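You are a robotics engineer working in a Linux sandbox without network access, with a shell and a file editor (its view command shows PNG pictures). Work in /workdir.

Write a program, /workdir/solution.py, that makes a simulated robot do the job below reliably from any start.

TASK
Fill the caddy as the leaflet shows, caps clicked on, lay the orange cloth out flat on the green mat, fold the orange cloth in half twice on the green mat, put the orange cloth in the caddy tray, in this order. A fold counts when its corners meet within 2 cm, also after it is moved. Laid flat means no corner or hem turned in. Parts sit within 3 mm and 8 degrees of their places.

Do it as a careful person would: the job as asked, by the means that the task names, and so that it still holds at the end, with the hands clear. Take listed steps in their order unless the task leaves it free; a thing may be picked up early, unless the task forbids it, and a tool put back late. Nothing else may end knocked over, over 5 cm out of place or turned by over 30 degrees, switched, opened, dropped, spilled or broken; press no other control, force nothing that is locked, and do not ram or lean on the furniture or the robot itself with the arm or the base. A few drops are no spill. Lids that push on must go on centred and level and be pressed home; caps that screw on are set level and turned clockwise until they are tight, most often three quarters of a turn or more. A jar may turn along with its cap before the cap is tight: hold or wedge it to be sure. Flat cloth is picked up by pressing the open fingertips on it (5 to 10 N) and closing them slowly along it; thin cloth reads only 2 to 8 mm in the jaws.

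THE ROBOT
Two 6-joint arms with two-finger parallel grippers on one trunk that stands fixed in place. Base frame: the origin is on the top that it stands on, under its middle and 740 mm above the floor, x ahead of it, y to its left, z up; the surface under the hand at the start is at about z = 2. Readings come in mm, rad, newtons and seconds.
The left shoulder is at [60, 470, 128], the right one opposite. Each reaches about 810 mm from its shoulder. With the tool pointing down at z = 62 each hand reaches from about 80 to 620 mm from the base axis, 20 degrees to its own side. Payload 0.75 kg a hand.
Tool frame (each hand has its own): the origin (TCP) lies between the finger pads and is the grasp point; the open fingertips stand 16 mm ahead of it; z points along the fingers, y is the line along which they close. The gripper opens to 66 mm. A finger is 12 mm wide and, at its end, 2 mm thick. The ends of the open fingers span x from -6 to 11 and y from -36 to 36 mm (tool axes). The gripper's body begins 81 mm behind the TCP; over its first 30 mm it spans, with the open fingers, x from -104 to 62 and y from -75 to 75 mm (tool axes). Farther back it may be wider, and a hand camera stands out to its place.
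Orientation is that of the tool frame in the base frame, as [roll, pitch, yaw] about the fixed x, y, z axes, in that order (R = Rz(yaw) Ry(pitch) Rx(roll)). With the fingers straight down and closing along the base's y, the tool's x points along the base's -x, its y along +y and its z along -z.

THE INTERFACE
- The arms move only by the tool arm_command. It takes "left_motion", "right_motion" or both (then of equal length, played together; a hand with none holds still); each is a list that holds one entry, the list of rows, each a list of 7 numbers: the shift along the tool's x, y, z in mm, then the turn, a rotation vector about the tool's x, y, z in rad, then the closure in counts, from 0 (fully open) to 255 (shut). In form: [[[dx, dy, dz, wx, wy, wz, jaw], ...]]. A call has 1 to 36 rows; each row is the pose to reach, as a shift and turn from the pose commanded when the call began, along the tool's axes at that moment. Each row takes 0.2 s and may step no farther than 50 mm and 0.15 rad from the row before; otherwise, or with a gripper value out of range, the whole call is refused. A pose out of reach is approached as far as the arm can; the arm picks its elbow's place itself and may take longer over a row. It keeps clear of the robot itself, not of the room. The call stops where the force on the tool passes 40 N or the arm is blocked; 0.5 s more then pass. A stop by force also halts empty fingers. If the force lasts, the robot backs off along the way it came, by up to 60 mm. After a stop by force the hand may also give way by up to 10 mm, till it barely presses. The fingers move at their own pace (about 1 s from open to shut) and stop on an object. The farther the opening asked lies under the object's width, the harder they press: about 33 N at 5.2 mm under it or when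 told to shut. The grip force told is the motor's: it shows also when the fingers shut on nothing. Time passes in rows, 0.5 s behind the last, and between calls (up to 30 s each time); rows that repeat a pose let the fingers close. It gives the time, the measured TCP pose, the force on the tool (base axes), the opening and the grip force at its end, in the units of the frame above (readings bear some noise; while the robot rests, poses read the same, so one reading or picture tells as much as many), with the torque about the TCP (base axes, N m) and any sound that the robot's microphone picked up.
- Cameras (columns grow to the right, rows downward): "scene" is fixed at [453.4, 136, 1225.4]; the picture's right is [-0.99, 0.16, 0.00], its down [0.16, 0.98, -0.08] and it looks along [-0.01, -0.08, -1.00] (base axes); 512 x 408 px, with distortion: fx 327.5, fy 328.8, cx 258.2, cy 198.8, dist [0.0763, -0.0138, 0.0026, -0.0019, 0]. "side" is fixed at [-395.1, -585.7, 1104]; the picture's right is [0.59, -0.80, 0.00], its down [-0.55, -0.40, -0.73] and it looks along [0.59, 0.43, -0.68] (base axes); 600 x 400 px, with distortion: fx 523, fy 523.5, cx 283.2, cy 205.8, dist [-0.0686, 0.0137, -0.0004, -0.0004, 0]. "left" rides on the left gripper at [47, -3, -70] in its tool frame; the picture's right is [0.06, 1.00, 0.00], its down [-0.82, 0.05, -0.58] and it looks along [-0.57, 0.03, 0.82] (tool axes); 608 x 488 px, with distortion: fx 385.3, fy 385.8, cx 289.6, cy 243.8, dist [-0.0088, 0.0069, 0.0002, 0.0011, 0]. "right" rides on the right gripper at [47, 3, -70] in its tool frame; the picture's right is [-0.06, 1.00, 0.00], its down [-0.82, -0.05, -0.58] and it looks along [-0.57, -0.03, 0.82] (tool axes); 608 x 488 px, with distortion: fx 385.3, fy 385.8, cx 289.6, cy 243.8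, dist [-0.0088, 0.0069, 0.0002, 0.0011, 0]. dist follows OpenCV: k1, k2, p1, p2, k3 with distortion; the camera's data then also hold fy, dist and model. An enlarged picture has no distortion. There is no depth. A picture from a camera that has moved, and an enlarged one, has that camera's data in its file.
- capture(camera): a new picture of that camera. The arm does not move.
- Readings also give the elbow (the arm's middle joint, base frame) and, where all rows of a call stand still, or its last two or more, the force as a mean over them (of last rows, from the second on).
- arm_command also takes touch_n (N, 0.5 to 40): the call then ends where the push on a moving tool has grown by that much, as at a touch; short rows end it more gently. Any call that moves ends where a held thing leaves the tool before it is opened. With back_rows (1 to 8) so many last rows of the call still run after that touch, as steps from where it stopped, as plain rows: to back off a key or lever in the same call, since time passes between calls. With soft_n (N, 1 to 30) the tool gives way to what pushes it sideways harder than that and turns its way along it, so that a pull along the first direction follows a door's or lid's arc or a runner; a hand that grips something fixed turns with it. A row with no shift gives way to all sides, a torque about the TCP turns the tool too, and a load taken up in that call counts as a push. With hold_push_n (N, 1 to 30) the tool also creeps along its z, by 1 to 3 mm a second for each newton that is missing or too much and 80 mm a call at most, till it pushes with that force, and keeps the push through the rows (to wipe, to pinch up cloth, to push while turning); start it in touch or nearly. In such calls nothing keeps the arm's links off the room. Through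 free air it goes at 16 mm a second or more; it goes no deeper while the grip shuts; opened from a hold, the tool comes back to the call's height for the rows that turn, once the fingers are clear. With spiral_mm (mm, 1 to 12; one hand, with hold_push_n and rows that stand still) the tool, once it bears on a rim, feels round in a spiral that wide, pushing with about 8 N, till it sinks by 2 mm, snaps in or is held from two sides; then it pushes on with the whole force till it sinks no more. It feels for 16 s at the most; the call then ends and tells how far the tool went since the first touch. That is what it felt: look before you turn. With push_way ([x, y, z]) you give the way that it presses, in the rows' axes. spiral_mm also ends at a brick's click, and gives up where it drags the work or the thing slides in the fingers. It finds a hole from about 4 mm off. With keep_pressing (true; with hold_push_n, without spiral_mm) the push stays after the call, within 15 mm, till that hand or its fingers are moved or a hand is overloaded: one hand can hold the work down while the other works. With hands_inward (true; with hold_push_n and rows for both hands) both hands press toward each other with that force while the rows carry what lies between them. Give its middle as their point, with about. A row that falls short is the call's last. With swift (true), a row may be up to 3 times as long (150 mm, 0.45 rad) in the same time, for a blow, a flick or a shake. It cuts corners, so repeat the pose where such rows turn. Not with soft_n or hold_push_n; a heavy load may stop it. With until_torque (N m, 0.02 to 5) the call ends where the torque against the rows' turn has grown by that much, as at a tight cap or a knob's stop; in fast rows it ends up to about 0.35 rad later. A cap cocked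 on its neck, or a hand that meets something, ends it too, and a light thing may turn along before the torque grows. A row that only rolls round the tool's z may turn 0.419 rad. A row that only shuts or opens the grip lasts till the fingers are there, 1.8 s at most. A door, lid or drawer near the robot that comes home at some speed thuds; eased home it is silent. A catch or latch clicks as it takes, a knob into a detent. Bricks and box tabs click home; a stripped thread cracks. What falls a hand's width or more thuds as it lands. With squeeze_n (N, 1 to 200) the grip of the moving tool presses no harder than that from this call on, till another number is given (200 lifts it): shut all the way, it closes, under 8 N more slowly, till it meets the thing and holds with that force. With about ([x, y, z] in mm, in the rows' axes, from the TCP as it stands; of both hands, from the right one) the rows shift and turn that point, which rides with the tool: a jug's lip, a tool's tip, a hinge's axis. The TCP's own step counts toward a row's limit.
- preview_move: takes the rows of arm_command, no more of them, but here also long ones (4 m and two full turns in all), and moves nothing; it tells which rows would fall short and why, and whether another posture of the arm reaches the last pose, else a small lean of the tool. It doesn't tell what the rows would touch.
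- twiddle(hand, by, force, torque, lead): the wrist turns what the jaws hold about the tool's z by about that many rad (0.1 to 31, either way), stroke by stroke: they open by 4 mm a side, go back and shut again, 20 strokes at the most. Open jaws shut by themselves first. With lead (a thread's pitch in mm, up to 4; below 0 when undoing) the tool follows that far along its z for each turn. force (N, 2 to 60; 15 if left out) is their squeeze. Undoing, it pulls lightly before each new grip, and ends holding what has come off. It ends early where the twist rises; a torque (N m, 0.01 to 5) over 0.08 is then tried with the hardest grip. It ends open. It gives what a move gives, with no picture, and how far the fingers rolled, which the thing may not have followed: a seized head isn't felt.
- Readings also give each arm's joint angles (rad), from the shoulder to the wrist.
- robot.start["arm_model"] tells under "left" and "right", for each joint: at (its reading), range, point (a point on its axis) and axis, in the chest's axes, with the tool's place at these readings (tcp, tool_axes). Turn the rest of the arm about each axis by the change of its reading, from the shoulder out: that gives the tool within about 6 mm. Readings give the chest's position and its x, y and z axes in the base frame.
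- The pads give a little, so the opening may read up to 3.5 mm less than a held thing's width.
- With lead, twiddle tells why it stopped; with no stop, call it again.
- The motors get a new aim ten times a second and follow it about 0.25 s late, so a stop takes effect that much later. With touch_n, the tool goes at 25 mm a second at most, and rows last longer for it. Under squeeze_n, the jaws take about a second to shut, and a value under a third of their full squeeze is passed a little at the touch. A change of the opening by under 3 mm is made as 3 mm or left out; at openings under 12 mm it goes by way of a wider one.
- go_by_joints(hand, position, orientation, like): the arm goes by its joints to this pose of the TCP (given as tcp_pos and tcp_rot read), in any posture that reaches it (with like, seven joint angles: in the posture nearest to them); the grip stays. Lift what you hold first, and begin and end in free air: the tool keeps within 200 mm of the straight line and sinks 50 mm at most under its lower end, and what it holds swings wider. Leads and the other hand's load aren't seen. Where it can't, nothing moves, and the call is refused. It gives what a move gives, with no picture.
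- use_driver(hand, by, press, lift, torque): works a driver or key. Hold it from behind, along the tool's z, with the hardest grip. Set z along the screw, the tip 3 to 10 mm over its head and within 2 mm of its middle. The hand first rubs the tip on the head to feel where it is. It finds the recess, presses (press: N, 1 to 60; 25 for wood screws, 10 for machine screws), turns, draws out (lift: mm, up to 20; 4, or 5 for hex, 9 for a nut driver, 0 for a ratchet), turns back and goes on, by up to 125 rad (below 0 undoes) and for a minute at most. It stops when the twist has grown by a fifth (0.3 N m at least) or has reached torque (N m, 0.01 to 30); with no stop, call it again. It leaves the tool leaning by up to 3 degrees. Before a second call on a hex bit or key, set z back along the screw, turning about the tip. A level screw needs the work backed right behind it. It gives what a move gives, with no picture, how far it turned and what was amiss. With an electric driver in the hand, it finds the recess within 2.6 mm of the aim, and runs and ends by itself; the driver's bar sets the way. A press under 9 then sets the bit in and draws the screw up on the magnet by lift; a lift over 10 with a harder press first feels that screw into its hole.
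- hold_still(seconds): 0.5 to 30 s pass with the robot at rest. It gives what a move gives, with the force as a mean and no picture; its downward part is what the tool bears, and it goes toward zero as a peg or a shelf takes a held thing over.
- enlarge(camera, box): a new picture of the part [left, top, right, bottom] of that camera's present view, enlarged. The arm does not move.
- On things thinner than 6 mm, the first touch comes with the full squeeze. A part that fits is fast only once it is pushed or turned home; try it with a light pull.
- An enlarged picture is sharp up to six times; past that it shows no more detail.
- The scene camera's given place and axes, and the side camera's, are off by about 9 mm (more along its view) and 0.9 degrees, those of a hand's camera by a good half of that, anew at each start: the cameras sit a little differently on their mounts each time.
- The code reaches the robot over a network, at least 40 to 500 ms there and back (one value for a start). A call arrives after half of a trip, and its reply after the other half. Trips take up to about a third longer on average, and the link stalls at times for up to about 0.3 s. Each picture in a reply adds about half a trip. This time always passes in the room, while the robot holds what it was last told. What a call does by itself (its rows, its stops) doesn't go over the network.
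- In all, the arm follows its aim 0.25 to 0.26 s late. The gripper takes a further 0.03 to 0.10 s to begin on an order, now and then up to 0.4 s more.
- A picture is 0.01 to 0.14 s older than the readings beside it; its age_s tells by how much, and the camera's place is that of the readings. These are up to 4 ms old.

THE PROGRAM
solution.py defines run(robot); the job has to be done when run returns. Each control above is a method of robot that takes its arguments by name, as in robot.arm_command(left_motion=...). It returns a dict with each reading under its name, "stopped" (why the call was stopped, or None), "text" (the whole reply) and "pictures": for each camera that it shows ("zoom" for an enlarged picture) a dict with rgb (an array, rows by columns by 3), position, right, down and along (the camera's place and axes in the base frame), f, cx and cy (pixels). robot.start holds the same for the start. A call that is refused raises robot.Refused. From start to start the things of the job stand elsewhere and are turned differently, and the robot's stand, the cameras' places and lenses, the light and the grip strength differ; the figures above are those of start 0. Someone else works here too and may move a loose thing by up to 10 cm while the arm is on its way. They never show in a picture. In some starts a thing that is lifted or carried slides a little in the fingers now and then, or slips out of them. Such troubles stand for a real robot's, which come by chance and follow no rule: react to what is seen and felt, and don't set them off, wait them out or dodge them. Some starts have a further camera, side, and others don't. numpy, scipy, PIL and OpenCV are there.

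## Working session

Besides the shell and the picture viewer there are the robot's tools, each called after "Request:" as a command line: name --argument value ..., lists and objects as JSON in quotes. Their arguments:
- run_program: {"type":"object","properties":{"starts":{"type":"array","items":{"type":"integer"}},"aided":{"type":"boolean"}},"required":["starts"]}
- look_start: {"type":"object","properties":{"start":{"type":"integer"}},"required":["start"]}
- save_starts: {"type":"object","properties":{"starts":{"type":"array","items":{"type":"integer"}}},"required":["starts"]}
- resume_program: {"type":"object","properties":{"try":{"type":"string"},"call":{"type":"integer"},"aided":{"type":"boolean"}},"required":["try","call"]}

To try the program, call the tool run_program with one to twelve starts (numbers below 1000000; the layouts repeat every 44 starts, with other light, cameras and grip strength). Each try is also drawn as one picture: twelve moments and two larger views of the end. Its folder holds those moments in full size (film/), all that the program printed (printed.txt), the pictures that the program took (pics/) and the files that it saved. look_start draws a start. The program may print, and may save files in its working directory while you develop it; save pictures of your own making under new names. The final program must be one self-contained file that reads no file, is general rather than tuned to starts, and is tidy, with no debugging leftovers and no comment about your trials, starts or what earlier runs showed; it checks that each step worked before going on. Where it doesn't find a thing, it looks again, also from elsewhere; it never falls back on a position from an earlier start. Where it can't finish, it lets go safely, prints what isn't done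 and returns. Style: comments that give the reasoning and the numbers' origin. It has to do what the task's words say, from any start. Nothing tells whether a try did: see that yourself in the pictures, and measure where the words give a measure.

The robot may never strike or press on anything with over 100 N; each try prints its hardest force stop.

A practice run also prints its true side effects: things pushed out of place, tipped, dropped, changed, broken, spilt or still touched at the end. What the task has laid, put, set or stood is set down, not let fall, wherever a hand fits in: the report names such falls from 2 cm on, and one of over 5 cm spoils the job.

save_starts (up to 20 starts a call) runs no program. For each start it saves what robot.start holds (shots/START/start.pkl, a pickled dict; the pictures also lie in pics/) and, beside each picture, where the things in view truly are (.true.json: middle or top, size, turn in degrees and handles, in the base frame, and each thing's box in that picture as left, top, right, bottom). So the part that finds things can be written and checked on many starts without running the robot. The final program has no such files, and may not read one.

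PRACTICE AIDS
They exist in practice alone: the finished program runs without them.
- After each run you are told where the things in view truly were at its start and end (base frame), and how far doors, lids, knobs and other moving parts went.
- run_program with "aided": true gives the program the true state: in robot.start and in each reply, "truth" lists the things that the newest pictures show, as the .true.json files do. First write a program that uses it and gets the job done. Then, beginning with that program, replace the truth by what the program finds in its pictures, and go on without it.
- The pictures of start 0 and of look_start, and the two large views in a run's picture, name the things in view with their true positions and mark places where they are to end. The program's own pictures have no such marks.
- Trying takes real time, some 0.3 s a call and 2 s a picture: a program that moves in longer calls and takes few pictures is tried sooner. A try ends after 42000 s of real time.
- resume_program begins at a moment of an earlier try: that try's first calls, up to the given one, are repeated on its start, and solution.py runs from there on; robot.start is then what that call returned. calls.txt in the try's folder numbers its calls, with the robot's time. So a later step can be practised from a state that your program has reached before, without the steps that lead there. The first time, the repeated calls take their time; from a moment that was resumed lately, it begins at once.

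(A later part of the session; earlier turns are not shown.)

```bash
cd /workdir && cat src/f_cloth.py
```

```text
# ---------------------------------------------------------------------------
# The cloth: its outline on the table, and pinching, trailing and laying it.
# ---------------------------------------------------------------------------

CLOTH_SIDE, CLOTH_TOP = 275.0, 3.0
PINCH_WIDTH = 36.0
DRAG_LAG = 6.0  # how far a pressed hand trails its command


def largest(mask):
    count, labels, stats, _ = cv2.connectedComponentsWithStats(mask.astype(np.uint8))
    return labels == 1 + np.argmax(stats[1:, cv2.CC_STAT_AREA]) if count > 1 else mask


def cloth_and_table(rgb):
    """Where a picture shows the cloth, and where it shows the bare mat, table or caddy."""
    smooth = cv2.GaussianBlur(rgb.astype(np.float32), (0, 0), 0.7)
    cloth = grown(orange(rgb), 1) & (smooth[..., 0] > 1.12 * smooth[..., 1])
    cloth = binary_fill_holes(cv2.morphologyEx(cloth.astype(np.uint8), cv2.MORPH_OPEN, np.ones((2, 2))))
    return cloth, grown(green(rgb) | blue(rgb), 2) & ~cloth & ~grown(robot_mask(rgb), 3)


class Outline:
    """The cloth's footprint, from pictures taken from several sides, in cells of 1 mm."""

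    def __init__(self, cameras, around, half=330, z=CLOTH_TOP):
        self.cameras, self.z = cameras, z
        self.origin = at_height(np.round(around) - half, z)
        size = (2 * half + 1,) * 2
        points = self.origin + np.stack([*np.indices(size), np.zeros(size)], -1)
        self.covered, self.bare = [], []
        for camera in cameras:
            pixels = camera.project(points)
            for views, mask in zip((self.covered, self.bare), cloth_and_table(camera.rgb)):
                views.append(sample(np.pad(mask, 1).astype(np.float32), pixels + 1) > 0.5)
        # What stands high seems to lie farther off, so only what no picture shows bare is counted.
        self.mask = largest(np.any(self.covered, 0) & ~np.any(self.bare, 0) & (points[..., 0] < 600))
        self.cells = points[self.mask]
        self.area = len(self.cells)
        if self.area > 100:
            self.middle = self.cells.mean(0)
            self.inside = distance_transform_edt(self.mask) - distance_transform_edt(~self.mask)
            contour = max(cv2.findContours(self.mask.astype(np.uint8), cv2.RETR_EXTERNAL, cv2.CHAIN_APPROX_NONE)[0], key=len)
            self.rim = self.world(contour[:, 0, ::-1])
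            self.vertices = self.world(cv2.approxPolyDP(cv2.convexHull(contour), 5.0, True)[:, 0, ::-1])

    def world(self, cells):
        return self.origin + np.c_[cells, np.zeros(len(cells))]

    def inward(self, vertex):
        """The bisector of the footprint's corner at this vertex."""
        near = self.cells[length(self.cells - vertex) < 35]
        return unit(near.mean(0) - vertex)

    def depth(self, points):
        """How far these points lie inside the footprint."""
        return sample(self.inside, (np.asarray(points) - self.origin)[..., 1::-1])

    def pinch_near(self, vertex, along, width=PINCH_WIDTH):
        """The spot nearest to a vertex where both fingertips, `width` apart, stand on cloth."""
        offsets = np.stack([*np.indices((61, 61)) * 2.0 - 60, np.zeros((61, 61))], -1).reshape(-1, 3)
        feet = np.array([a * width / 2 * along + b * 5 * np.cross(Z, along) for a in (-1, 1) for b in (-1, 1)])
        shortfall = np.maximum(0, 5 - self.depth(vertex + offsets[:, None] + feet)).mean(1)
        return vertex + offsets[np.argmin(length(offsets) + 8 * shortfall)]


def hand_at(arm, tip, yaw, grounded=False, tilt=0.0):
    """The pose with the fingertips at `tip`, leaning as little as the reach asks; None beyond it.

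    On the table the hand leans only about the line of its fingertips, so that both touch.
    A `tilt` about that line is wanted for its own sake.
    """
    own = arm.heading(tip)
    for lean in np.arange(0, 0.61 if grounded else 1.01, 0.05):
        axes = tool_axes(yaw, lean * np.sign(np.cos(yaw - own))) if grounded else tool_axes(own, lean, own - yaw)
        axes = axes @ turn(-Y * tilt)
        pose = tip - axes @ TIP, axes
        if arm.reaches(pose, 0.7):
            return pose
    return None


class Pinch:
    """One fingertip stays at `anchor`, and the other comes to it from `anchor + width * out`."""

    def __init__(self, arm, anchor, out, yaw, vertex=None, width=PINCH_WIDTH):
        self.arm, self.anchor, self.out, self.yaw, self.vertex, self.width = arm, anchor, out, yaw, vertex, width

    def moved(self, anchor, angle=0.0):
        return Pinch(self.arm, anchor, turn(Z * angle) @ self.out, self.yaw + angle, width=self.width)

    def open_pose(self, height=0.0, grounded=True):
        return hand_at(self.arm, self.anchor + self.out * self.width / 2 + Z * height, self.yaw, grounded)

    def pose(self, height=0.0, grounded=False, tilt=0.0):
        return hand_at(self.arm, self.anchor + Z * height, self.yaw, grounded, tilt)


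def plan_pinch(arm, outline, vertex, out, angle=0.0, width=PINCH_WIDTH):
    """The fingers close along `out`, or as near to that as the reach allows.

    Of the two yaws that do so, the hand takes the one that suits a later turn by `angle`.
    """
    own = arm.heading(vertex) - angle / 2
    for twist in (0, 0.25, -0.25, 0.5, -0.5, 0.75, -0.75):
        along = turn(Z * twist) @ out
        yaw = own + wrap(2 * (bearing(along) + np.pi / 2 - own)) / 2
        pinch = Pinch(arm, outline.pinch_near(vertex, along, width) - along * width / 2, along, yaw, vertex, width)
        if pinch.open_pose(0) and pinch.open_pose(45) and pinch.pose(0, True):
            return pinch
    return None


class ClothWork:
    def __init__(self, rig):
        self.rig, self.mat = rig, rig.mat
        # The cloth is laid toward the robot and toward its middle line, where both arms reach well.
        self.spot = self.mat.world([-15, np.clip(-self.mat.place[1], -45, 45), CLOTH_TOP])

    def look(self, around):
        rig, views = self.rig, {}
        for arm in rig.arms:
            poses = [rig.view_of(arm, around, 0, lean, 0, 470, 0.1) for lean in np.arange(0.0, 0.9, 0.1)]
            views[arm] = next((pose for pose in poses if arm.reaches(pose, 0.6)), rig.home(arm))
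        rig.swing(views, jaws={arm: 0 for arm in rig.arms})
        return Outline([rig.look(arm) for arm in rig.arms], around)

    def press(self, pinches, force=6):
        """Sets the open fingertips on the cloth."""
        rig, arms = self.rig, [p.arm for p in pinches]
        rig.swing({**{arm: rig.home(arm) for arm in rig.arms}, **{p.arm: p.open_pose(110, False) for p in pinches}})
        for p in pinches:
            # A look from close by tells best where the vertex is, and whether it is still there.
            close = Outline([rig.picture(p.arm)], p.vertex, 90)
            if close.area < 500 or abs(close.depth([p.vertex])[0]) > 20:
                raise Setback("the cloth is not where it was")
            better = close.pinch_near(p.vertex, p.out, p.width) - p.out * p.width / 2
            print('  refine', better - p.anchor)
            p.anchor = better
        rig.move({p.arm: [p.open_pose(45)] for p in pinches}, jaws={p.arm: jaw_for(p.width) for p in pinches})
        grounds = {p.arm: p.open_pose() for p in pinches}
        rig.move({arm: [(place - 5 * axes[:, 2], axes)] for arm, (place, axes) in grounds.items()}, speed=100, free=False)
        rig.stay({arm: arm.jaw for arm in arms}, rows=3, hold_push_n=force)

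    def take(self, pinches, force=6):
        """Presses the open fingertips on the cloth and closes them along it."""
        self.press(pinches, force)
        self.slide({p.arm: (-(p.width / 2 + DRAG_LAG) * p.out, SHUT) for p in pinches}, hold_push_n=force)
        self.note("shut")
        if any(p.arm.width < 0.7 for p in pinches):
            raise Setback("the pinch missed the cloth")

    def slide(self, orders, **options):
        """Each hand shifts, and slowly works its fingers meanwhile; orders are (shift, jaw)."""
        rows = {}
        for arm, (shift, jaw) in orders.items():
            arm.jaw = jaw
            rows[arm] = [tuple((place + share * shift, axes) for place, axes in (arm.reading, arm.aim))
                         for share in np.linspace(0.2, 1, 7)[1:]]
        self.rig.send(rows, gradually=True, **options)
        for arm in orders:
            arm.goal, arm.target = arm.q, None

    def release(self, pinches, force=5):
        """Undoes the pinches: pressed fingers that open spread the ridge between them flat again."""
        if force:
            self.rig.stay({p.arm: SHUT for p in pinches}, rows=2, hold_push_n=force)
        self.slide({p.arm: ((p.width / 2 + (DRAG_LAG if force else 0)) * p.out, jaw_for(p.width + 3)) for p in pinches},
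                   **({"hold_push_n": force} if force else {}))
        self.note("open")
        self.rig.move({p.arm: [(p.arm.pose[0] - 45 * p.arm.pose[1][:, 2], p.arm.pose[1]), p.open_pose(120, False)]
                       for p in pinches})

    def trail(self, arm, outline, vertex):
        """Hangs the cloth from one vertex and trails it out across the mat."""
        way = -np.sign(arm.shoulder[1]) * Y
        options = [plan_pinch(arm, outline, vertex, turn(Z * angle) @ outline.inward(vertex))
                   for angle in (2.36, -2.36, 1.57)]
        pinch = min(filter(None, options), key=lambda p: length(p.anchor + p.out * p.width / 2 - vertex))
        self.take([pinch])
        end = self.spot + 110 * way - 20 * X
        start = end - 420 * way
        self.rig.move({arm: [pinch.pose(40, True), pinch.moved((pinch.anchor + start) / 2).pose(220),
                             pinch.moved(start).pose(375)]}, speed=160, rest=2)
        self.note("hang")
        laid = pinch.moved(end)
        self.rig.move({arm: [pinch.moved(end - 230 * way).pose(170), pinch.moved(end - 40 * way).pose(15),
                             laid.pose(10)]}, speed=150, free=False)
        self.release([laid], 0)

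    def plan_pair(self, outline, first, second, angle=0.0):
        line = unit(first - second)
        pinches = [plan_pinch(arm, outline, vertex, out, angle)
                   for arm, vertex, out in zip(self.rig.arms, (first, second), (line, -line))]
        return None if None in pinches or length(pinches[0].anchor - pinches[1].anchor) < 135 else pinches

    def plan_lay(self, outline, first, second, slack):
        """Pinches at two vertices, and the stages by which they take up `slack` and lay the cloth."""
        if first[1] < second[1]:
            first, second = second, first
        pinches = self.plan_pair(outline, first, second, wrap(bearing(self.mat.axes[:, 1]) - bearing(first - second)))
        return pinches and self.lay_paths(outline, pinches, slack) and (outline, pinches, slack)

    def lay_paths(self, outline, pinches, slack):
        line, middle = pinches[0].anchor - pinches[1].anchor, (pinches[0].anchor + pinches[1].anchor) / 2
        angle = wrap(bearing(self.mat.axes[:, 1]) - bearing(line))
        # The hands lead and the cloth follows them, with the same face up as before.
        lead = self.mat.axes[:, 0] * np.sign((middle - outline.middle) @ np.cross(line, Z))
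        end = self.spot + (CLOTH_SIDE / 2 - 10) * lead
        start = end - (340 if lead[0] > 0 else 290) * lead

        def held(place, share):
            half = turn(Z * angle * share) @ unit(line) * (length(line) + slack * share) / 2
            return [p.moved(place + side * half, angle * share) for p, side in zip(pinches, (1, -1))]

        stages = [(held(middle, 0), 40, False)]
        stages += [(held(middle + (start - middle) * share, share), min(280, 60 + 330 * share), False)
                   for share in (0.25, 0.5, 0.75, 1)]
        stages += [(held((start + end) / 2, 1), 115, False), (held(end - 35 * lead, 1), 14, True), (held(end, 1), 5, True)]
        paths = {p.arm: [pair[k].pose(height, grounded) for pair, height, grounded in stages] for k, p in enumerate(pinches)}
        return None if any(pose is None for path in paths.values() for pose in path) else (paths, held(end, 1))

    def lay(self, outline, pinches, slack):
        self.take(pinches)
        paths, ends = self.lay_paths(outline, pinches, slack)
        self.rig.move({arm: path[:5] for arm, path in paths.items()}, speed=160, turning=0.8, rest=2, free=False)
        self.note("hang2")
        self.rig.move({arm: path[5:] for arm, path in paths.items()}, speed=130, free=False)
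        self.note("laid")
        self.release(ends)

    def smooth(self, outline, first, second, force=4):
        """Presses a hand on each of two corners and wipes them away from the cloth's middle."""
        pinches = []
        for arm, vertex in zip(self.rig.arms, (first, second)):
            out = unit(vertex - outline.middle)
            pinches.append(plan_pinch(arm, outline, vertex, np.cross(Z, out), width=30))
        self.press(pinches, force)
        self.slide({p.arm: (30 * unit(p.vertex - outline.middle), p.arm.jaw) for p in pinches}, hold_push_n=force)
        self.rig.move({p.arm: [(p.arm.pose[0] - 45 * p.arm.pose[1][:, 2], p.arm.pose[1])] for p in pinches})

    def fold(self, pinches, shifts, tilt, force, height):
        """Carries the pinches over by these shifts, on an arch that leaves the lower half at rest."""
        self.take(pinches, self.pinch_force)
        paths = {}
        for p, shift in zip(pinches, shifts):
            back = -np.sign(level(p.yaw) @ shift)
            paths[p.arm] = [p.moved(p.anchor + share * shift).pose(rise * length(shift) + height * share, share == 1,
                                                                   tilt * back * share)
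                            for share, rise in ((0.04, 0.12), (0.22, 0.3), (0.5, 0.38), (0.8, 0.24), (0.95, 0.08), (1, 0))]
        self.rig.move(paths, speed=100, free=False)
        self.note("over")
        self.release([p.moved(p.anchor + shift) for p, shift in zip(pinches, shifts)], force)

    def note(self, tag):
        pass
```

```bash
cd /workdir && cat x5lib.py && cat x4.py && cat src/dev.py
```

```text
import os
def square_of(o,w):
    """corners: far-left, far-right, near-right, near-left"""
    return [o.rim[np.argmax(o.rim@w.mat.axes@d)] for d in ([1,1,0],[1,-1,0],[-1,-1,0],[-1,1,0])]
def P(tip,axes): return (np.array(tip,float)-axes@TIP,axes)
def grab(rig,spots,width,force,tag):
    """spots: arm->(tip,axes); symmetric pinch"""
    rig.swing({**{a:rig.home(a) for a in rig.arms},**{a:P(t-110*ax[:,2],ax) for a,(t,ax) in spots.items()}})
    rig.move({a:[P(t-35*ax[:,2],ax)] for a,(t,ax) in spots.items()},jaws={a:jaw_for(width) for a in spots})
    rig.settle(list(spots),1.5,2)
    rig.move({a:[P(t-5*ax[:,2],ax)] for a,(t,ax) in spots.items()},speed=100,free=False)
    return shut(rig,list(spots),force,tag)
def shut(rig,arms,force,tag):
    rig.stay({a:a.jaw for a in arms},rows=3,hold_push_n=force)
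    rig.stay({a:SHUT for a in arms},rows=4,gradually=True,hold_push_n=force)
    tcloth(tag+' shut %s'%[a.width for a in arms])
def midfold(rig,w,spots,lead,end,tilt,tag,drop=137):
    mid=np.mean([t for t,_ in spots.values()],0); start=end-(drop+25)*lead
    path={a:[P(t+Z*40,ax),P(t+(start-mid)*0.3+Z*(drop+5),ax),P(t+start-mid+Z*(drop+30),ax)] for a,(t,ax) in spots.items()}
    rig.move(path,speed=120,rest=2,free=False); tcloth(tag+' hang'); film('side',start+Z*60,220)
    R=lambda s:turn(np.cross(Z,lead)*tilt*s)
    path={a:[P(t+end-mid-b*lead+Z*h,R(s)@ax) for b,h,s in((drop*.75,drop*.68,.3),(35,25,.9),(0,8,1))] for a,(t,ax) in spots.items()}
    rig.move(path,speed=100,free=False); tcloth(tag+' laid')
    rig.stay({a:jaw_for(14) for a in spots},rows=3)
    rig.move({a:[P(t+end-mid+25*lead+Z*30,R(1)@ax),P(t+end-mid+40*lead+Z*110,ax)] for a,(t,ax) in spots.items()},speed=100,free=False)
    o=w.look(w.spot); tcloth(tag+' done'); save_outline(o,tag); return o
def scoop(rig,w,arm,edge,out,yaw,depth,gap,dip,force,tag,lean=0):
    ax=turn(np.cross(Z,out)*dip)@tool_axes(yaw,lean); wd=depth+gap; t=edge+out*(gap-depth)/2
    rig.swing({arm:P(t+110*Z,ax)}); rig.move({arm:[P(t+35*Z,ax)]},jaws={arm:jaw_for(wd)}); rig.settle([arm],1.5,2)
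    rig.move({arm:[P(t+4*Z,ax)]},speed=100,free=False); rig.stay({arm:arm.jaw},rows=3,hold_push_n=force)
    w.slide({arm:(-(wd/2+4)*out,SHUT)},hold_push_n=force); tcloth(tag+' %s'%arm.width)
    return edge-depth*out,ax
def fold2_lay(rig,w,spots,y=40):
    L,R=rig.arms; mid=np.mean([t for t,_ in spots.values()],0); end=at_height((mid[0],y),4); lead=Y; start=end-155*lead
    def st(place,tl,tr): return {arm:P(place+t-mid,turn(np.cross(Z,lead)*(tl if arm is L else tr))@ax) for arm,(t,ax) in spots.items()}
    def path(S): return {arm:[s[arm] for s in S] for arm in spots}
    rig.move(path([st(mid+50*Z,0,-.1),st((mid+start)/2+120*Z,.2,-.1),st(start+165*Z,.4,-.1)]),speed=120,rest=2,free=False); tcloth('hang'); film('side',start+60*Z,180)
    rig.move(path([st(end-103*lead+93*Z,.4,-.1),st(end-35*lead+25*Z,.4,-.2),st(end+8*Z,.4,-.25)]),speed=100,free=False); tcloth('laid')
    rig.stay({a:jaw_for(16) for a in spots},rows=3)
    rig.move(path([st(end+10*lead+35*Z,.4,-.35),st(end+10*lead+110*Z,.3,-.45)]),speed=100,free=False)
    for a in rig.arms: rig.fix_aim(a)
    o=w.look(at_height(end-68*lead,3)); tcloth('f2 done'); save_outline(o,'f2'); return o
def carry(rig,w,o):
    L,R=rig.arms; FL,FR,NR,NL=square_of(o,w); u=unit(FL-NL); out=np.cross(Z,u); e=(FL+NL)/2; e=o.rim[np.argmin(length(o.rim-e))]
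    rig.swing({R:rig.home(R)})
    t,ax=scoop(rig,w,L,e+Z,out,bearing(u),26,10,.08,6,'spine'); film('side',t,130)
    c=rig.caddy; tray=c.world(TRAY_MIDDLE); rim=tray-96*Y; end=tray+55*Y; ax=tool_axes(c.place[2]); T=lambda k:turn(-X*k)@ax
    rig.move({L:[P(t+[0,15,25],T(.3)),P(at_height(rim-45*Y,70),T(.5)),P(at_height(rim+30*Y,70),T(.5))]},speed=90,free=False); tcloth('rim'); film('side',rim,160)
    rig.move({L:[P(at_height(end-50*Y,45),T(.4)),P(at_height(end,12),T(.3))]},speed=90,free=False); tcloth('in')
    rig.stay({L:jaw_for(20)},rows=3); rig.move({L:[P(at_height(end+5*Y,60),T(.3)),P(at_height(end,150),T(0))]},speed=90,free=False)
    rig.swing({L:rig.view_of(L,tray,0,0,0,350)}); rig.picture(L); tcloth('tray')
def spread(tag):
    C=tcloth(tag); d=length(C[:,None]-C[None]); print('  SPREAD',tag,round(d.max(),1)); return d.max()
def near_rim(o,p): return o.rim[np.argmin(length(o.rim-p))]
def lay2(rig,w,spots,y0=0,shots=True,gap=2,extra=.3):
    """spots: tips/axes of both hands on the spine. Lift, yaw so that the spine runs along y, lay toward +x"""
    L,R=rig.arms; mid=np.mean([t for t,_ in spots.values()],0); v=spots[R][0]-spots[L][0]; v[2]=0; ang=wrap(-np.pi/2-bearing(v)); d=length(v)+gap
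    def pair(place,k,tilt):
        Q=turn(Z*ang*k); T=turn(np.cross(Z,X)*tilt)
        return {a:P(np.array(place,float)+Q@unit(v)*d/2*s,T@turn(X*extra*k*(s>0))@Q@spots[a][1]) for a,s in((L,-1),(R,1))}
    def path(S): return {arm:[s[arm] for s in S] for arm in rig.arms}
    rig.move(path([pair(at_height(mid,50),0,0),pair(at_height(mid,165),0,0)]),speed=110,rest=2,free=False); spread('hang1')
    rig.move(path([pair((240,y0,170),.5,0),pair((190,y0,165),1,.2)]),speed=110,rest=3,free=False); spread('hang2')
    if shots: film('side',np.array([180,y0,90]),170); film('scene',np.array([180,y0,90]),170)
    rig.move(path([pair((205,y0,135),1,.3),pair((295,y0,95),1,.4),pair((360,y0,25),1,.5),pair((390,y0,10),1,.5)]),speed=100,free=False); spread('laid')
    rig.stay({a:jaw_for(20) for a in rig.arms},rows=3)
    rig.move(path([pair((408,y0,35),1,.5),pair((408,y0,110),1,.2)]),speed=100,free=False)
    for a in rig.arms: rig.fix_aim(a)
    o=w.look(at_height((340,y0),3)); spread('f2 done'); save_outline(o,'f2'); return o
def fold1(rig,w,o,xend=300,y=-30):
    L,R=rig.arms; FL,FR,NR,NL=square_of(o,w); M1,M2=(FL+NL)/2,(FR+NR)/2; v=unit(M1-M2); a=bearing(v)
    spots={L:(M1-11*v,tool_axes(a-np.pi,.2)),R:(M2+11*v,tool_axes(a,.2))}
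    grab(rig,spots,30,7,'f1')
    return midfold(rig,w,spots,np.cross(Z,v),at_height((xend,y),3),0.6,'f1')
def tip_of(arm): return arm.pose[0]+arm.pose[1]@TIP
def pinch_c(rig,w,o,width=34,lean=.55,inset=12):
    L,R=rig.arms; FL,FR,NR,NL=square_of(o,w); C=(NL+NR)/2; u=unit((FL+FR)/2-C); C=near_rim(o,C); ax=tool_axes(bearing(u),lean)
    rig.swing({R:rig.home(R),L:P(C+inset*u-110*ax[:,2],ax)})
    for k in range(4):
        if k:
            o2=Outline([rig.picture(L)],C,120); line=C+np.arange(-30,40.)[:,None]*u; C=line[np.argmax(o2.depth(line)>0)]
        t=C+inset*u+Z
        rig.move({L:[P(t+28*Z,ax)]},jaws={L:jaw_for(width+3*k)}); rig.settle([L],1.5,2); rig.move({L:[P(t+3*Z,ax)]},speed=60,free=False)
        way=(L.aim[1].T@-Z).tolist()
        rig.stay({L:L.jaw},rows=3,hold_push_n=7,push_way=way); p0=tip_of(L); rig.stay({L:SHUT},rows=5,gradually=True,hold_push_n=7,push_way=way); tcloth('C %s at %s moved %s'%(L.width,p0-t,tip_of(L)-p0))
        if L.width>.7: return tip_of(L),ax,u
        rig.move({L:[P(t+40*Z,ax),P(t-110*ax[:,2],ax)]},jaws={L:0},free=False)
    raise Setback('C')
def press_pinch(rig,spots,width,force=7,tag=''):
    rig.move({a:[P(t+28*Z,ax)] for a,(t,ax) in spots.items()},jaws={a:jaw_for(width) for a in spots}); rig.settle(list(spots),1.5,2)
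    rig.move({a:[P(t+3*Z,ax)] for a,(t,ax) in spots.items()},speed=60,free=False)
    a=list(spots)[0]; o=dict(push_way=(a.aim[1].T@-Z).tolist()) if len(spots)==1 else {}
    rig.stay({a:a.jaw for a in spots},rows=3,hold_push_n=force,**o); p0=tip_of(a); rig.stay({a:SHUT for a in spots},rows=5,gradually=True,hold_push_n=force,**o)
    tcloth('%s %s at %s moved %s'%(tag,[a.width for a in spots],p0-spots[a][0],tip_of(a)-p0))
def eased(arm,tip,axes):
    for lean in np.arange(0,.71,.05):
        pose=P(tip,turn(np.cross(level(arm.heading(tip)),Z)*lean)@axes)
        if arm.reaches(pose,.7): break
    if lean>0 and DEV.get('dry'): print('eased',arm.name,tip,round(lean,2))
    return pose
def hang_lay(rig,spots,end,lead,way,gap=0,tag=''):
    L,R=rig.arms; mid=np.mean([t for t,_ in spots.values()],0); v=at_height(spots[R][0]-spots[L][0],0); d=length(v)+gap
    ang=wrap(2*(bearing(lead)+np.pi/2-bearing(v)))/2
    def pair(place,k,tilt):
        Q=turn(Z*ang*k); T=turn(np.cross(Z,lead)*tilt)
        return {a:eased(a,np.array(place,float)+Q@unit(v)*d/2*s,T@Q@spots[a][1]) for a,s in((L,-1),(R,1))}
    def path(S): return {arm:[s[arm] for s in S] for arm in rig.arms}
    S=[pair(at_height(end-b*lead,z),1,t) for b,z,t in way]; start=end-way[0][0]*lead
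    rig.move(path([pair(at_height(mid,50),0,0),pair(at_height(mid+.15*(start-mid),160),0,0)]),speed=110,rest=1,free=False); spread(tag+' hang1')
    rig.move(path([pair(at_height((mid+start)/2,168),.5,way[0][2]/2),S[0]]),speed=110,rest=3,free=False); spread(tag+' hang2')
    rig.move(path(S[1:]),speed=100,free=False); spread(tag+' laid')
    rig.stay({a:jaw_for(16) for a in rig.arms},rows=3); t=way[-1][2]
    rig.move(path([pair(at_height(end+22*lead,35),1,t),pair(at_height(end+25*lead,110),1,t/2)]),speed=100,free=False)
    for a in rig.arms: rig.fix_aim(a)
def corners_along(o,u):
    v=np.cross(Z,u); return [o.rim[np.argmax(o.rim@d)] for d in (u+v,u-v,-u-v,-u+v)]
def edge_along(o,p,u,back=30):
    line=p+np.arange(-back,back+10.)[:,None]*u; return line[np.argmax(o.depth(line)>0)]
def fold1y(rig,w,o,u,centre):
    L,R=rig.arms; FL,FR,NR,NL=square_of(o,w); M1,M2=(FL+NL)/2,(FR+NR)/2; v=unit(M1-M2); a=bearing(v)
    spots={L:(M1-11*v,tool_axes(a-np.pi,.2)),R:(M2+11*v,tool_axes(a,.2))}
    rig.swing({a:P(t-110*ax[:,2],ax) for a,(t,ax) in spots.items()}); press_pinch(rig,spots,30,7,'f1')
    hang_lay(rig,spots,centre-55*u,-u,[(162,167,.4),(103,96,.5),(35,28,.6),(0,11,.6)],0,'f1')
    o=w.look(centre); tcloth('f1 done'); save_outline(o,'f1'); return o
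def fold2w(rig,w,o,u,lean=.75,shots=True):
    L,R=rig.arms; FL,FR,NR,NL=corners_along(o,u); C=(NL+NR)/2; M=(FL+FR)/2; u=unit(M-C); a=bearing(u); C,M=edge_along(o,C,u),edge_along(o,M,-u)
    axl=tool_axes(a,.7); tp=M-55*u+Z; axr=tool_axes(a+np.pi,lean)
    rig.swing({R:rig.home(R),L:P(tp-110*axl[:,2],axl)}); press_pinch(rig,{L:(tp,axl)},34,6,'top'); tp=tip_of(L)
    rig.move({L:[P(at_height(tp-4*u,30),axl),P(at_height(tp-24*u,48),axl)]},speed=60,free=False); tcloth('peeled')
    tr=M-14*u; rig.swing({R:P(tr-110*axr[:,2],axr)})
    if shots: rig.picture(R)
    press_pinch(rig,{R:(tr,axr)},30,7,'low'); tr=tip_of(R)
    rig.move({L:[P(at_height(tp,42),axl),P(at_height(tp,26),axl)]},speed=50,free=False); tcloth('returned')
    rig.stay({L:jaw_for(22)},rows=2); rig.move({L:[P(at_height(tp,26)-50*axl[:,2],axl)]},free=False); axl=tool_axes(a,.55); rig.move({L:[P(C-90*axl[:,2],axl)]},jaws={L:0},free=False); rig.fix_aim(L); tcloth('left off')
    if shots: rig.picture(R)
    for k in range(3):
        C=edge_along(Outline([rig.picture(L)],C,120),C,u); press_pinch(rig,{L:(C+11*u+Z,axl)},34+3*k,7,'C')
        if L.width>.7: break
        rig.move({L:[P(C+40*Z,axl),P(C-90*axl[:,2],axl)]},jaws={L:0},free=False)
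    hang_lay(rig,{L:(tip_of(L),axl),R:(tr,axr)},at_height((390,-30),3),X,[(200,165,.1),(185,135,.2),(95,95,.3),(30,27,.3),(0,12,.3)],2,'f2')
    o=w.look(at_height((340,-30),3)); spread('f2 done'); save_outline(o,'f2'); return o
def wipe(rig,arm,t,ax,shift,force=3,width=34,tag=''):
    rig.move({arm:[P(t+30*Z,ax)]},jaws={arm:jaw_for(width)}); rig.move({arm:[P(t+4*Z,ax)]},speed=60,free=False)
    o=dict(hold_push_n=force,push_way=(arm.aim[1].T@-Z).tolist()); rig.stay({arm:arm.jaw},rows=2,**o); p0=tip_of(arm); todo=shift*1.0
    for k in range(3):
        step=todo+unit(todo)*(3 if k==0 else 0)
        rig.send({arm:[tuple((p+s*step,A) for p,A in(arm.reading,arm.aim)) for s in (.3,.6,1,1)]},**o); arm.goal,arm.target=arm.q,None
        got=at_height(tip_of(arm)-p0,0); todo=unit(shift)*(length(shift)-got@unit(shift))
        if length(shift)-got@unit(shift)<2.5: break
    tcloth('%s moved %s in %d'%(tag,got,k+1)); p=tip_of(arm); rig.move({arm:[P(p+35*Z,ax)]},speed=80,free=False); rig.fix_aim(arm)
def rel(tag,u):
    C=tcloth(); Q=np.array([u,np.cross(Z,u)]); print('  REL',tag,'top-low',(Q@(C[2]-C[1])).round(),(Q@(C[3]-C[0])).round())
def fold2w(rig,w,o,u,lean=.75,shots=True,peel=15):
    L,R=rig.arms; FL,FR,NR,NL=corners_along(o,u); C=(NL+NR)/2; M=(FL+FR)/2; u=unit(M-C); a=bearing(u); C,M=edge_along(o,C,u),edge_along(o,M,-u)
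    axl=tool_axes(a,.55); tp=M-58*u+Z; axr=tool_axes(a+np.pi,lean); rel('start',u)
    rig.swing({R:rig.home(R),L:P(tp-110*axl[:,2],axl)}); wipe(rig,L,tp,axl,-peel*u,tag='peel'); rel('peeled',u)
    tr=M-11*u; rig.swing({R:P(tr-110*axr[:,2],axr),L:P(tp-30*u+50*Z,axl)})
    o2=Outline([rig.picture(R)],M,120); M2=edge_along(o2,M,-u); print('  M moved',(M2-M)@u); tr=M2-11*u
    press_pinch(rig,{R:(tr,axr)},30,7,'low'); tr=tip_of(R); rel('low',u)
    if shots: rig.picture(L)
    wipe(rig,L,tp-(peel+6)*u,axl,(peel-2)*u,width=40,tag='restore'); rel('restored',u)
    rig.move({L:[P(C-90*axl[:,2],axl)]},jaws={L:0})
    for k in range(3):
        C=edge_along(Outline([rig.picture(L)],C,120),C,u); press_pinch(rig,{L:(C+11*u+Z,axl)},32+3*k,7,'C'); rel('C',u)
        if L.width>.7: break
        rig.move({L:[P(C+40*Z,axl),P(C-90*axl[:,2],axl)]},jaws={L:0},free=False)
    hang_lay(rig,{L:(tip_of(L),axl),R:(tr,axr)},at_height((390,-30),3),X,[(200,165,.1),(185,135,.2),(95,95,.3),(30,27,.3),(0,12,.3)],2,'f2')
    o=w.look(at_height((340,-30),3)); spread('f2 done'); save_outline(o,'f2'); return o
def _note(self,tag):
    tcloth(tag)
    if tag in('hang2','over'): film('side',np.mean(tcloth(),0),200); film('scene',np.mean(tcloth(),0),200)
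ClothWork.note=_note
def square_of(o,w):
    """corners: far-left, far-right, near-right, near-left"""
    return [o.rim[np.argmax(o.rim@w.mat.axes@d)] for d in ([1,1,0],[1,-1,0],[-1,-1,0],[-1,1,0])]
def flatten(rig,w):
    r=rig.robot; around=at_height(tw(r.truth['orange cloth']['centre']),3)
    for rnd in range(8):
        o=w.look(around); C=tcloth('round %d area %d'%(rnd,o.area)); around=w.spot
        V=o.vertices; d=length(V[:,None]-C[None]); true=(d.min(1)<12)&(d.min(1)<=d.min(0)[d.argmin(1)]); idx=d.argmin(1); clean=true&(C[idx,2]<6)
        if true.sum()==4 and r.truth['orange cloth']['lies_open']>.86:
            save_outline(o,'flat'); print('FLAT sides',length(C-np.roll(C,1,0))); return o
        best=(0,None)
        for i in range(len(V)):
            for j in range(i):
                D=length(V[i]-V[j]); adj=true[i] and true[j] and (idx[i]-idx[j])%2==1
                if D<190 or D>380 or rnd==0 or o.area<24000: continue
                s=(o.rim-V[i])@np.cross(Z,unit(V[j]-V[i])); over=min(s.max(),-s.min())
                sc=300+60*(int(true[i])+int(true[j])+int(clean[i])+int(clean[j]))+100*adj-1.5*over-abs(D-270)-30*abs(unit(V[i]-V[j])[0])
                if sc>best[0]:
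                    pp=w.plan_lay(o,V[i],V[j],max(0,280-D) if adj else 0)
                    if pp: best=(sc,pp,i,j,adj,D)
        try:
            if best[1]:
                sc,pp,i,j,adj,D=best; print('  PAIR',V[i],V[j],'adj',adj,'D',D,'score',sc)
                save_outline(o,'pair',[(p.vertex,p.anchor) for p in pp[1]]); w.lay(*pp)
            else:
                k=np.argmax(true*100+length(V-o.middle)-1000*(length(V-rig.right.shoulder)>600)); print('  SINGLE',V[k]); save_outline(o,'single',[(V[k],V[k])])
                w.trail(rig.right,o,V[k]); around=w.spot-60*Y
        except Setback as e:
            print('  SETBACK',e); rig.stay({a:0 for a in rig.arms}); rig.go_home(rig.arms); around=at_height(o.middle,3)
def folds(rig,w,o,var):
    tilt,force,height=[(0.7,0,10),(0.3,5,5),(0,0,10)][var%3]; w.pinch_force=6; print('VARIANT',tilt,force,height)
    FL,FR,NR,NL=square_of(o,w); pp=w.plan_pair(o,FL,FR)
    w.fold(pp,[NL-FL+20*w.mat.axes[:,0],NR-FR+20*w.mat.axes[:,0]],tilt,force,height)
    o=w.look(w.spot); tcloth('fold1'); save_outline(o,'fold1')
    FL,FR,NR,NL=square_of(o,w); m=(FR+NR)/2; m=o.rim[np.argmin(length(o.rim-m))]; w.pinch_force=[6,10][var//3%2]
    p=plan_pinch(rig.right,o,m,unit(FR-NR)); w.fold([p],[(FL+NL)/2-m-20*w.mat.axes[:,1]],0,force,height+4)
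    o=w.look(w.spot); tcloth('fold2'); save_outline(o,'fold2')
def job(rig):
    r=rig.robot; r.quiet=True; rig.survey(); r.quiet=False; w=ClothWork(rig)
    var={206:0,208:1,304:2,239:3,235:4,505:5}.get(int(r.truth['screen spray']['centre'][1]),0)
    o=flatten(rig,w)
    if o is None: return
    if var%2==0:
        FL,FR,NR,NL=square_of(o,w); w.smooth(o,NL,FR); tcloth('smooth1'); w.smooth(o,FL,NR)
    else:
        FL,FR,NR,NL=square_of(o,w); w.smooth(o,NL,NR); tcloth('smooth1'); w.smooth(o,FL,FR)
    o=w.look(w.spot); tcloth('smooth2 area %d'%o.area); save_outline(o,'smooth')
    folds(rig,w,o,var)
def run(robot): dev_run(robot,job)


# ---- dev only ----
import builtins, pickle, time, traceback
np.set_printoptions(suppress=True,linewidth=200,precision=1)
def print(*a):
    with open('out.txt','a') as f: builtins.print(*a,file=f)
class Spy:
    def __init__(s,robot):
        s._r=robot; s.start=robot.start; s.Refused=robot.Refused; s.log=[]; s.t0=time.time(); s.last=robot.start; s.truth={}; s.npic=0; s.quiet=False
        s.note(robot.start); s.my=s.truth['green mat']['top'][1] if 'green mat' in s.truth else None
    def note(s,r):
        T=r.get('truth') or []
        for t in (T['things'] if isinstance(T,dict) else T): s.truth[t['name']]=t
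    def __getattr__(s,k):
        f=getattr(s._r,k)
        def g(**kw):
            r=f(**kw); s.note(r)
            d={a:v for a,v in r.items() if a!='pictures'}; d.update(call=k,kw=kw,wall=time.time()-s.t0); s.log.append(d)
            if 'time_s' in r: s.last=r
            if k=='go_by_joints' and not s.quiet: print(f"  #{len(s.log)} t={r['time_s']} gbj {kw['hand']}",np.array(r[kw['hand']+'_tcp_pos'])-kw['position'],r['stopped'])
            if k=='arm_command' and not s.quiet:
                o={a:v for a,v in kw.items() if 'motion' not in a}
                for h in ('left','right'):
                    if h+'_motion' in kw:
                        arm=getattr(DEV['rig'],h); arm.read(r); p=arm.pose[0]; m=kw[h+'_motion'][0]
                        print(f"  #{len(s.log)} t={r['time_s']} w={time.time()-s.t0:.0f} {h[0]} n={len(m)} jaw={m[-1][6]} p={p} err={(p-arm.target[0]) if arm.target else ''} F={r[h+'_wrist_force']} wd={r[h+'_width']} {o or ''}")
            if r.get('stopped'): print(f'     #{len(s.log)} TEXT',r['stopped'][:160])
            if 'heard' in r: print(f'     #{len(s.log)} SOUND',r['heard'])
            return r
        return g
DEV={}
def tw(p):
    """true base frame -> my frame"""
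    rig=DEV['rig']; return rig.mat.world(np.array(p,float)-[374,rig.robot.my,0])
def tcloth(tag=''):
    c=DEV['rig'].robot.truth['orange cloth']; C=tw(c['own_corners'])
    if tag: print('  CLOTH',tag,C.round().astype(int).tolist(),c['lies_open'],c['top_z'])
    return C
def film(name,P,half=260):
    rig=DEV['rig']; r=rig.robot
    if name not in rig.fixed_cameras: return
    c=Camera(r.start['pictures'][name]); u=c.project(np.array(P,float)); k=half*c.focus[0]/c.depth(P); H,W=c.rgb.shape[:2]
    r.enlarge(camera=name,box=[int(v) for v in (max(0,u[0]-k*W/H),max(0,u[1]-k),min(W,u[0]+k*W/H),min(H,u[1]+k))])
_lf=Rig.learn_from
def _learn_from(self,arm,camera):
    n=len(arm.sightings); c=_lf(self,arm,camera)
    if len(arm.sightings)>n:
        s=arm.sightings[-1][1]; d=s.change[:3]+np.cross(s.change[3:6],arm.pose[0]-s.camera.position)
        print(f'  #{len(self.robot.log)} sight {arm.name} n={s.count} share={s.share:.2f} tip moved {d} rot {length(s.change[3:6])*57.3:.2f}')
    else: print(f'  #{len(self.robot.log)} no sighting {arm.name}')
    return c
Rig.learn_from=_learn_from
def dev_run(robot,job):
    spy=Spy(robot); rig=DEV['rig']=Rig(spy)
    try: job(rig)
    except Exception: print(traceback.format_exc())
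    finally: pickle.dump(spy.log,open('log.pkl','wb'))
def save_outline(o,tag,marks=()):
    """plan picture of an outline + its cameras, for offline work"""
    C=tcloth(); n=len(DEV['rig'].robot.log)+DEV.get('base',0); save_state()
    pickle.dump(dict(cams=[{k:v for k,v in c.__dict__.items() if k!="smooth"} for c in o.cameras],around=o.origin+330,C=C,mat=DEV['rig'].mat.place,tag=tag,marks=marks),open(f'o{n:03d}.pkl','wb'))
def save_state():
    rig=DEV['rig']; keep=lambda o,drop:{k:v for k,v in o.__dict__.items() if k not in drop}
    pickle.dump(dict(arms=[dict(keep(a,('sightings','lens')),sightings=[(q,dict(equations=s.equations,places=s.places,pose=(s.camera.position,s.camera.axes))) for q,s in a.sightings]) for a in rig.arms],
        mat=rig.mat.place,anchor=rig.landmarks[0].place,caddy=rig.caddy.place,empty=rig.caddy.empty,my=rig.robot.my,truth=rig.robot.truth),open(f's{len(rig.robot.log)+DEV.get("base",0):03d}.pkl','wb'))
def resume_run(robot,job,run,call):
    import types
    st=pickle.load(open(f'/workdir/runs/{run}/s{call:03d}.pkl','rb')); start=pickle.load(open(f'/workdir/shots/{int(run.split("start")[1])%44}/start.pkl','rb'))
    spy=Spy(robot); spy.start=start; spy.truth=st['truth']; spy.my=st['my']; rig=DEV['rig']=Rig(spy); DEV['base']=call
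    rig.caddy=Caddy(st['caddy']); rig.caddy.empty=st['empty']; rig.mat=Mat(st['mat'],rig.caddy); rig.mat.loose=.5; rig.surveyed=True; an=Caddy(st.get('anchor',st['caddy'])); an.stale=True; rig.landmarks=[an,rig.mat]
    for a,d in zip(rig.arms,st['arms']):
        a.__dict__.update(d); a.sightings=[(q,types.SimpleNamespace(equations=s['equations'],places=s['places'],camera=a.lens.placed(*s['pose']))) for q,s in d['sightings']]
    try: job(rig)
    except Exception: print(traceback.format_exc())
    finally: pickle.dump(spy.log,open('log.pkl','wb'))
```

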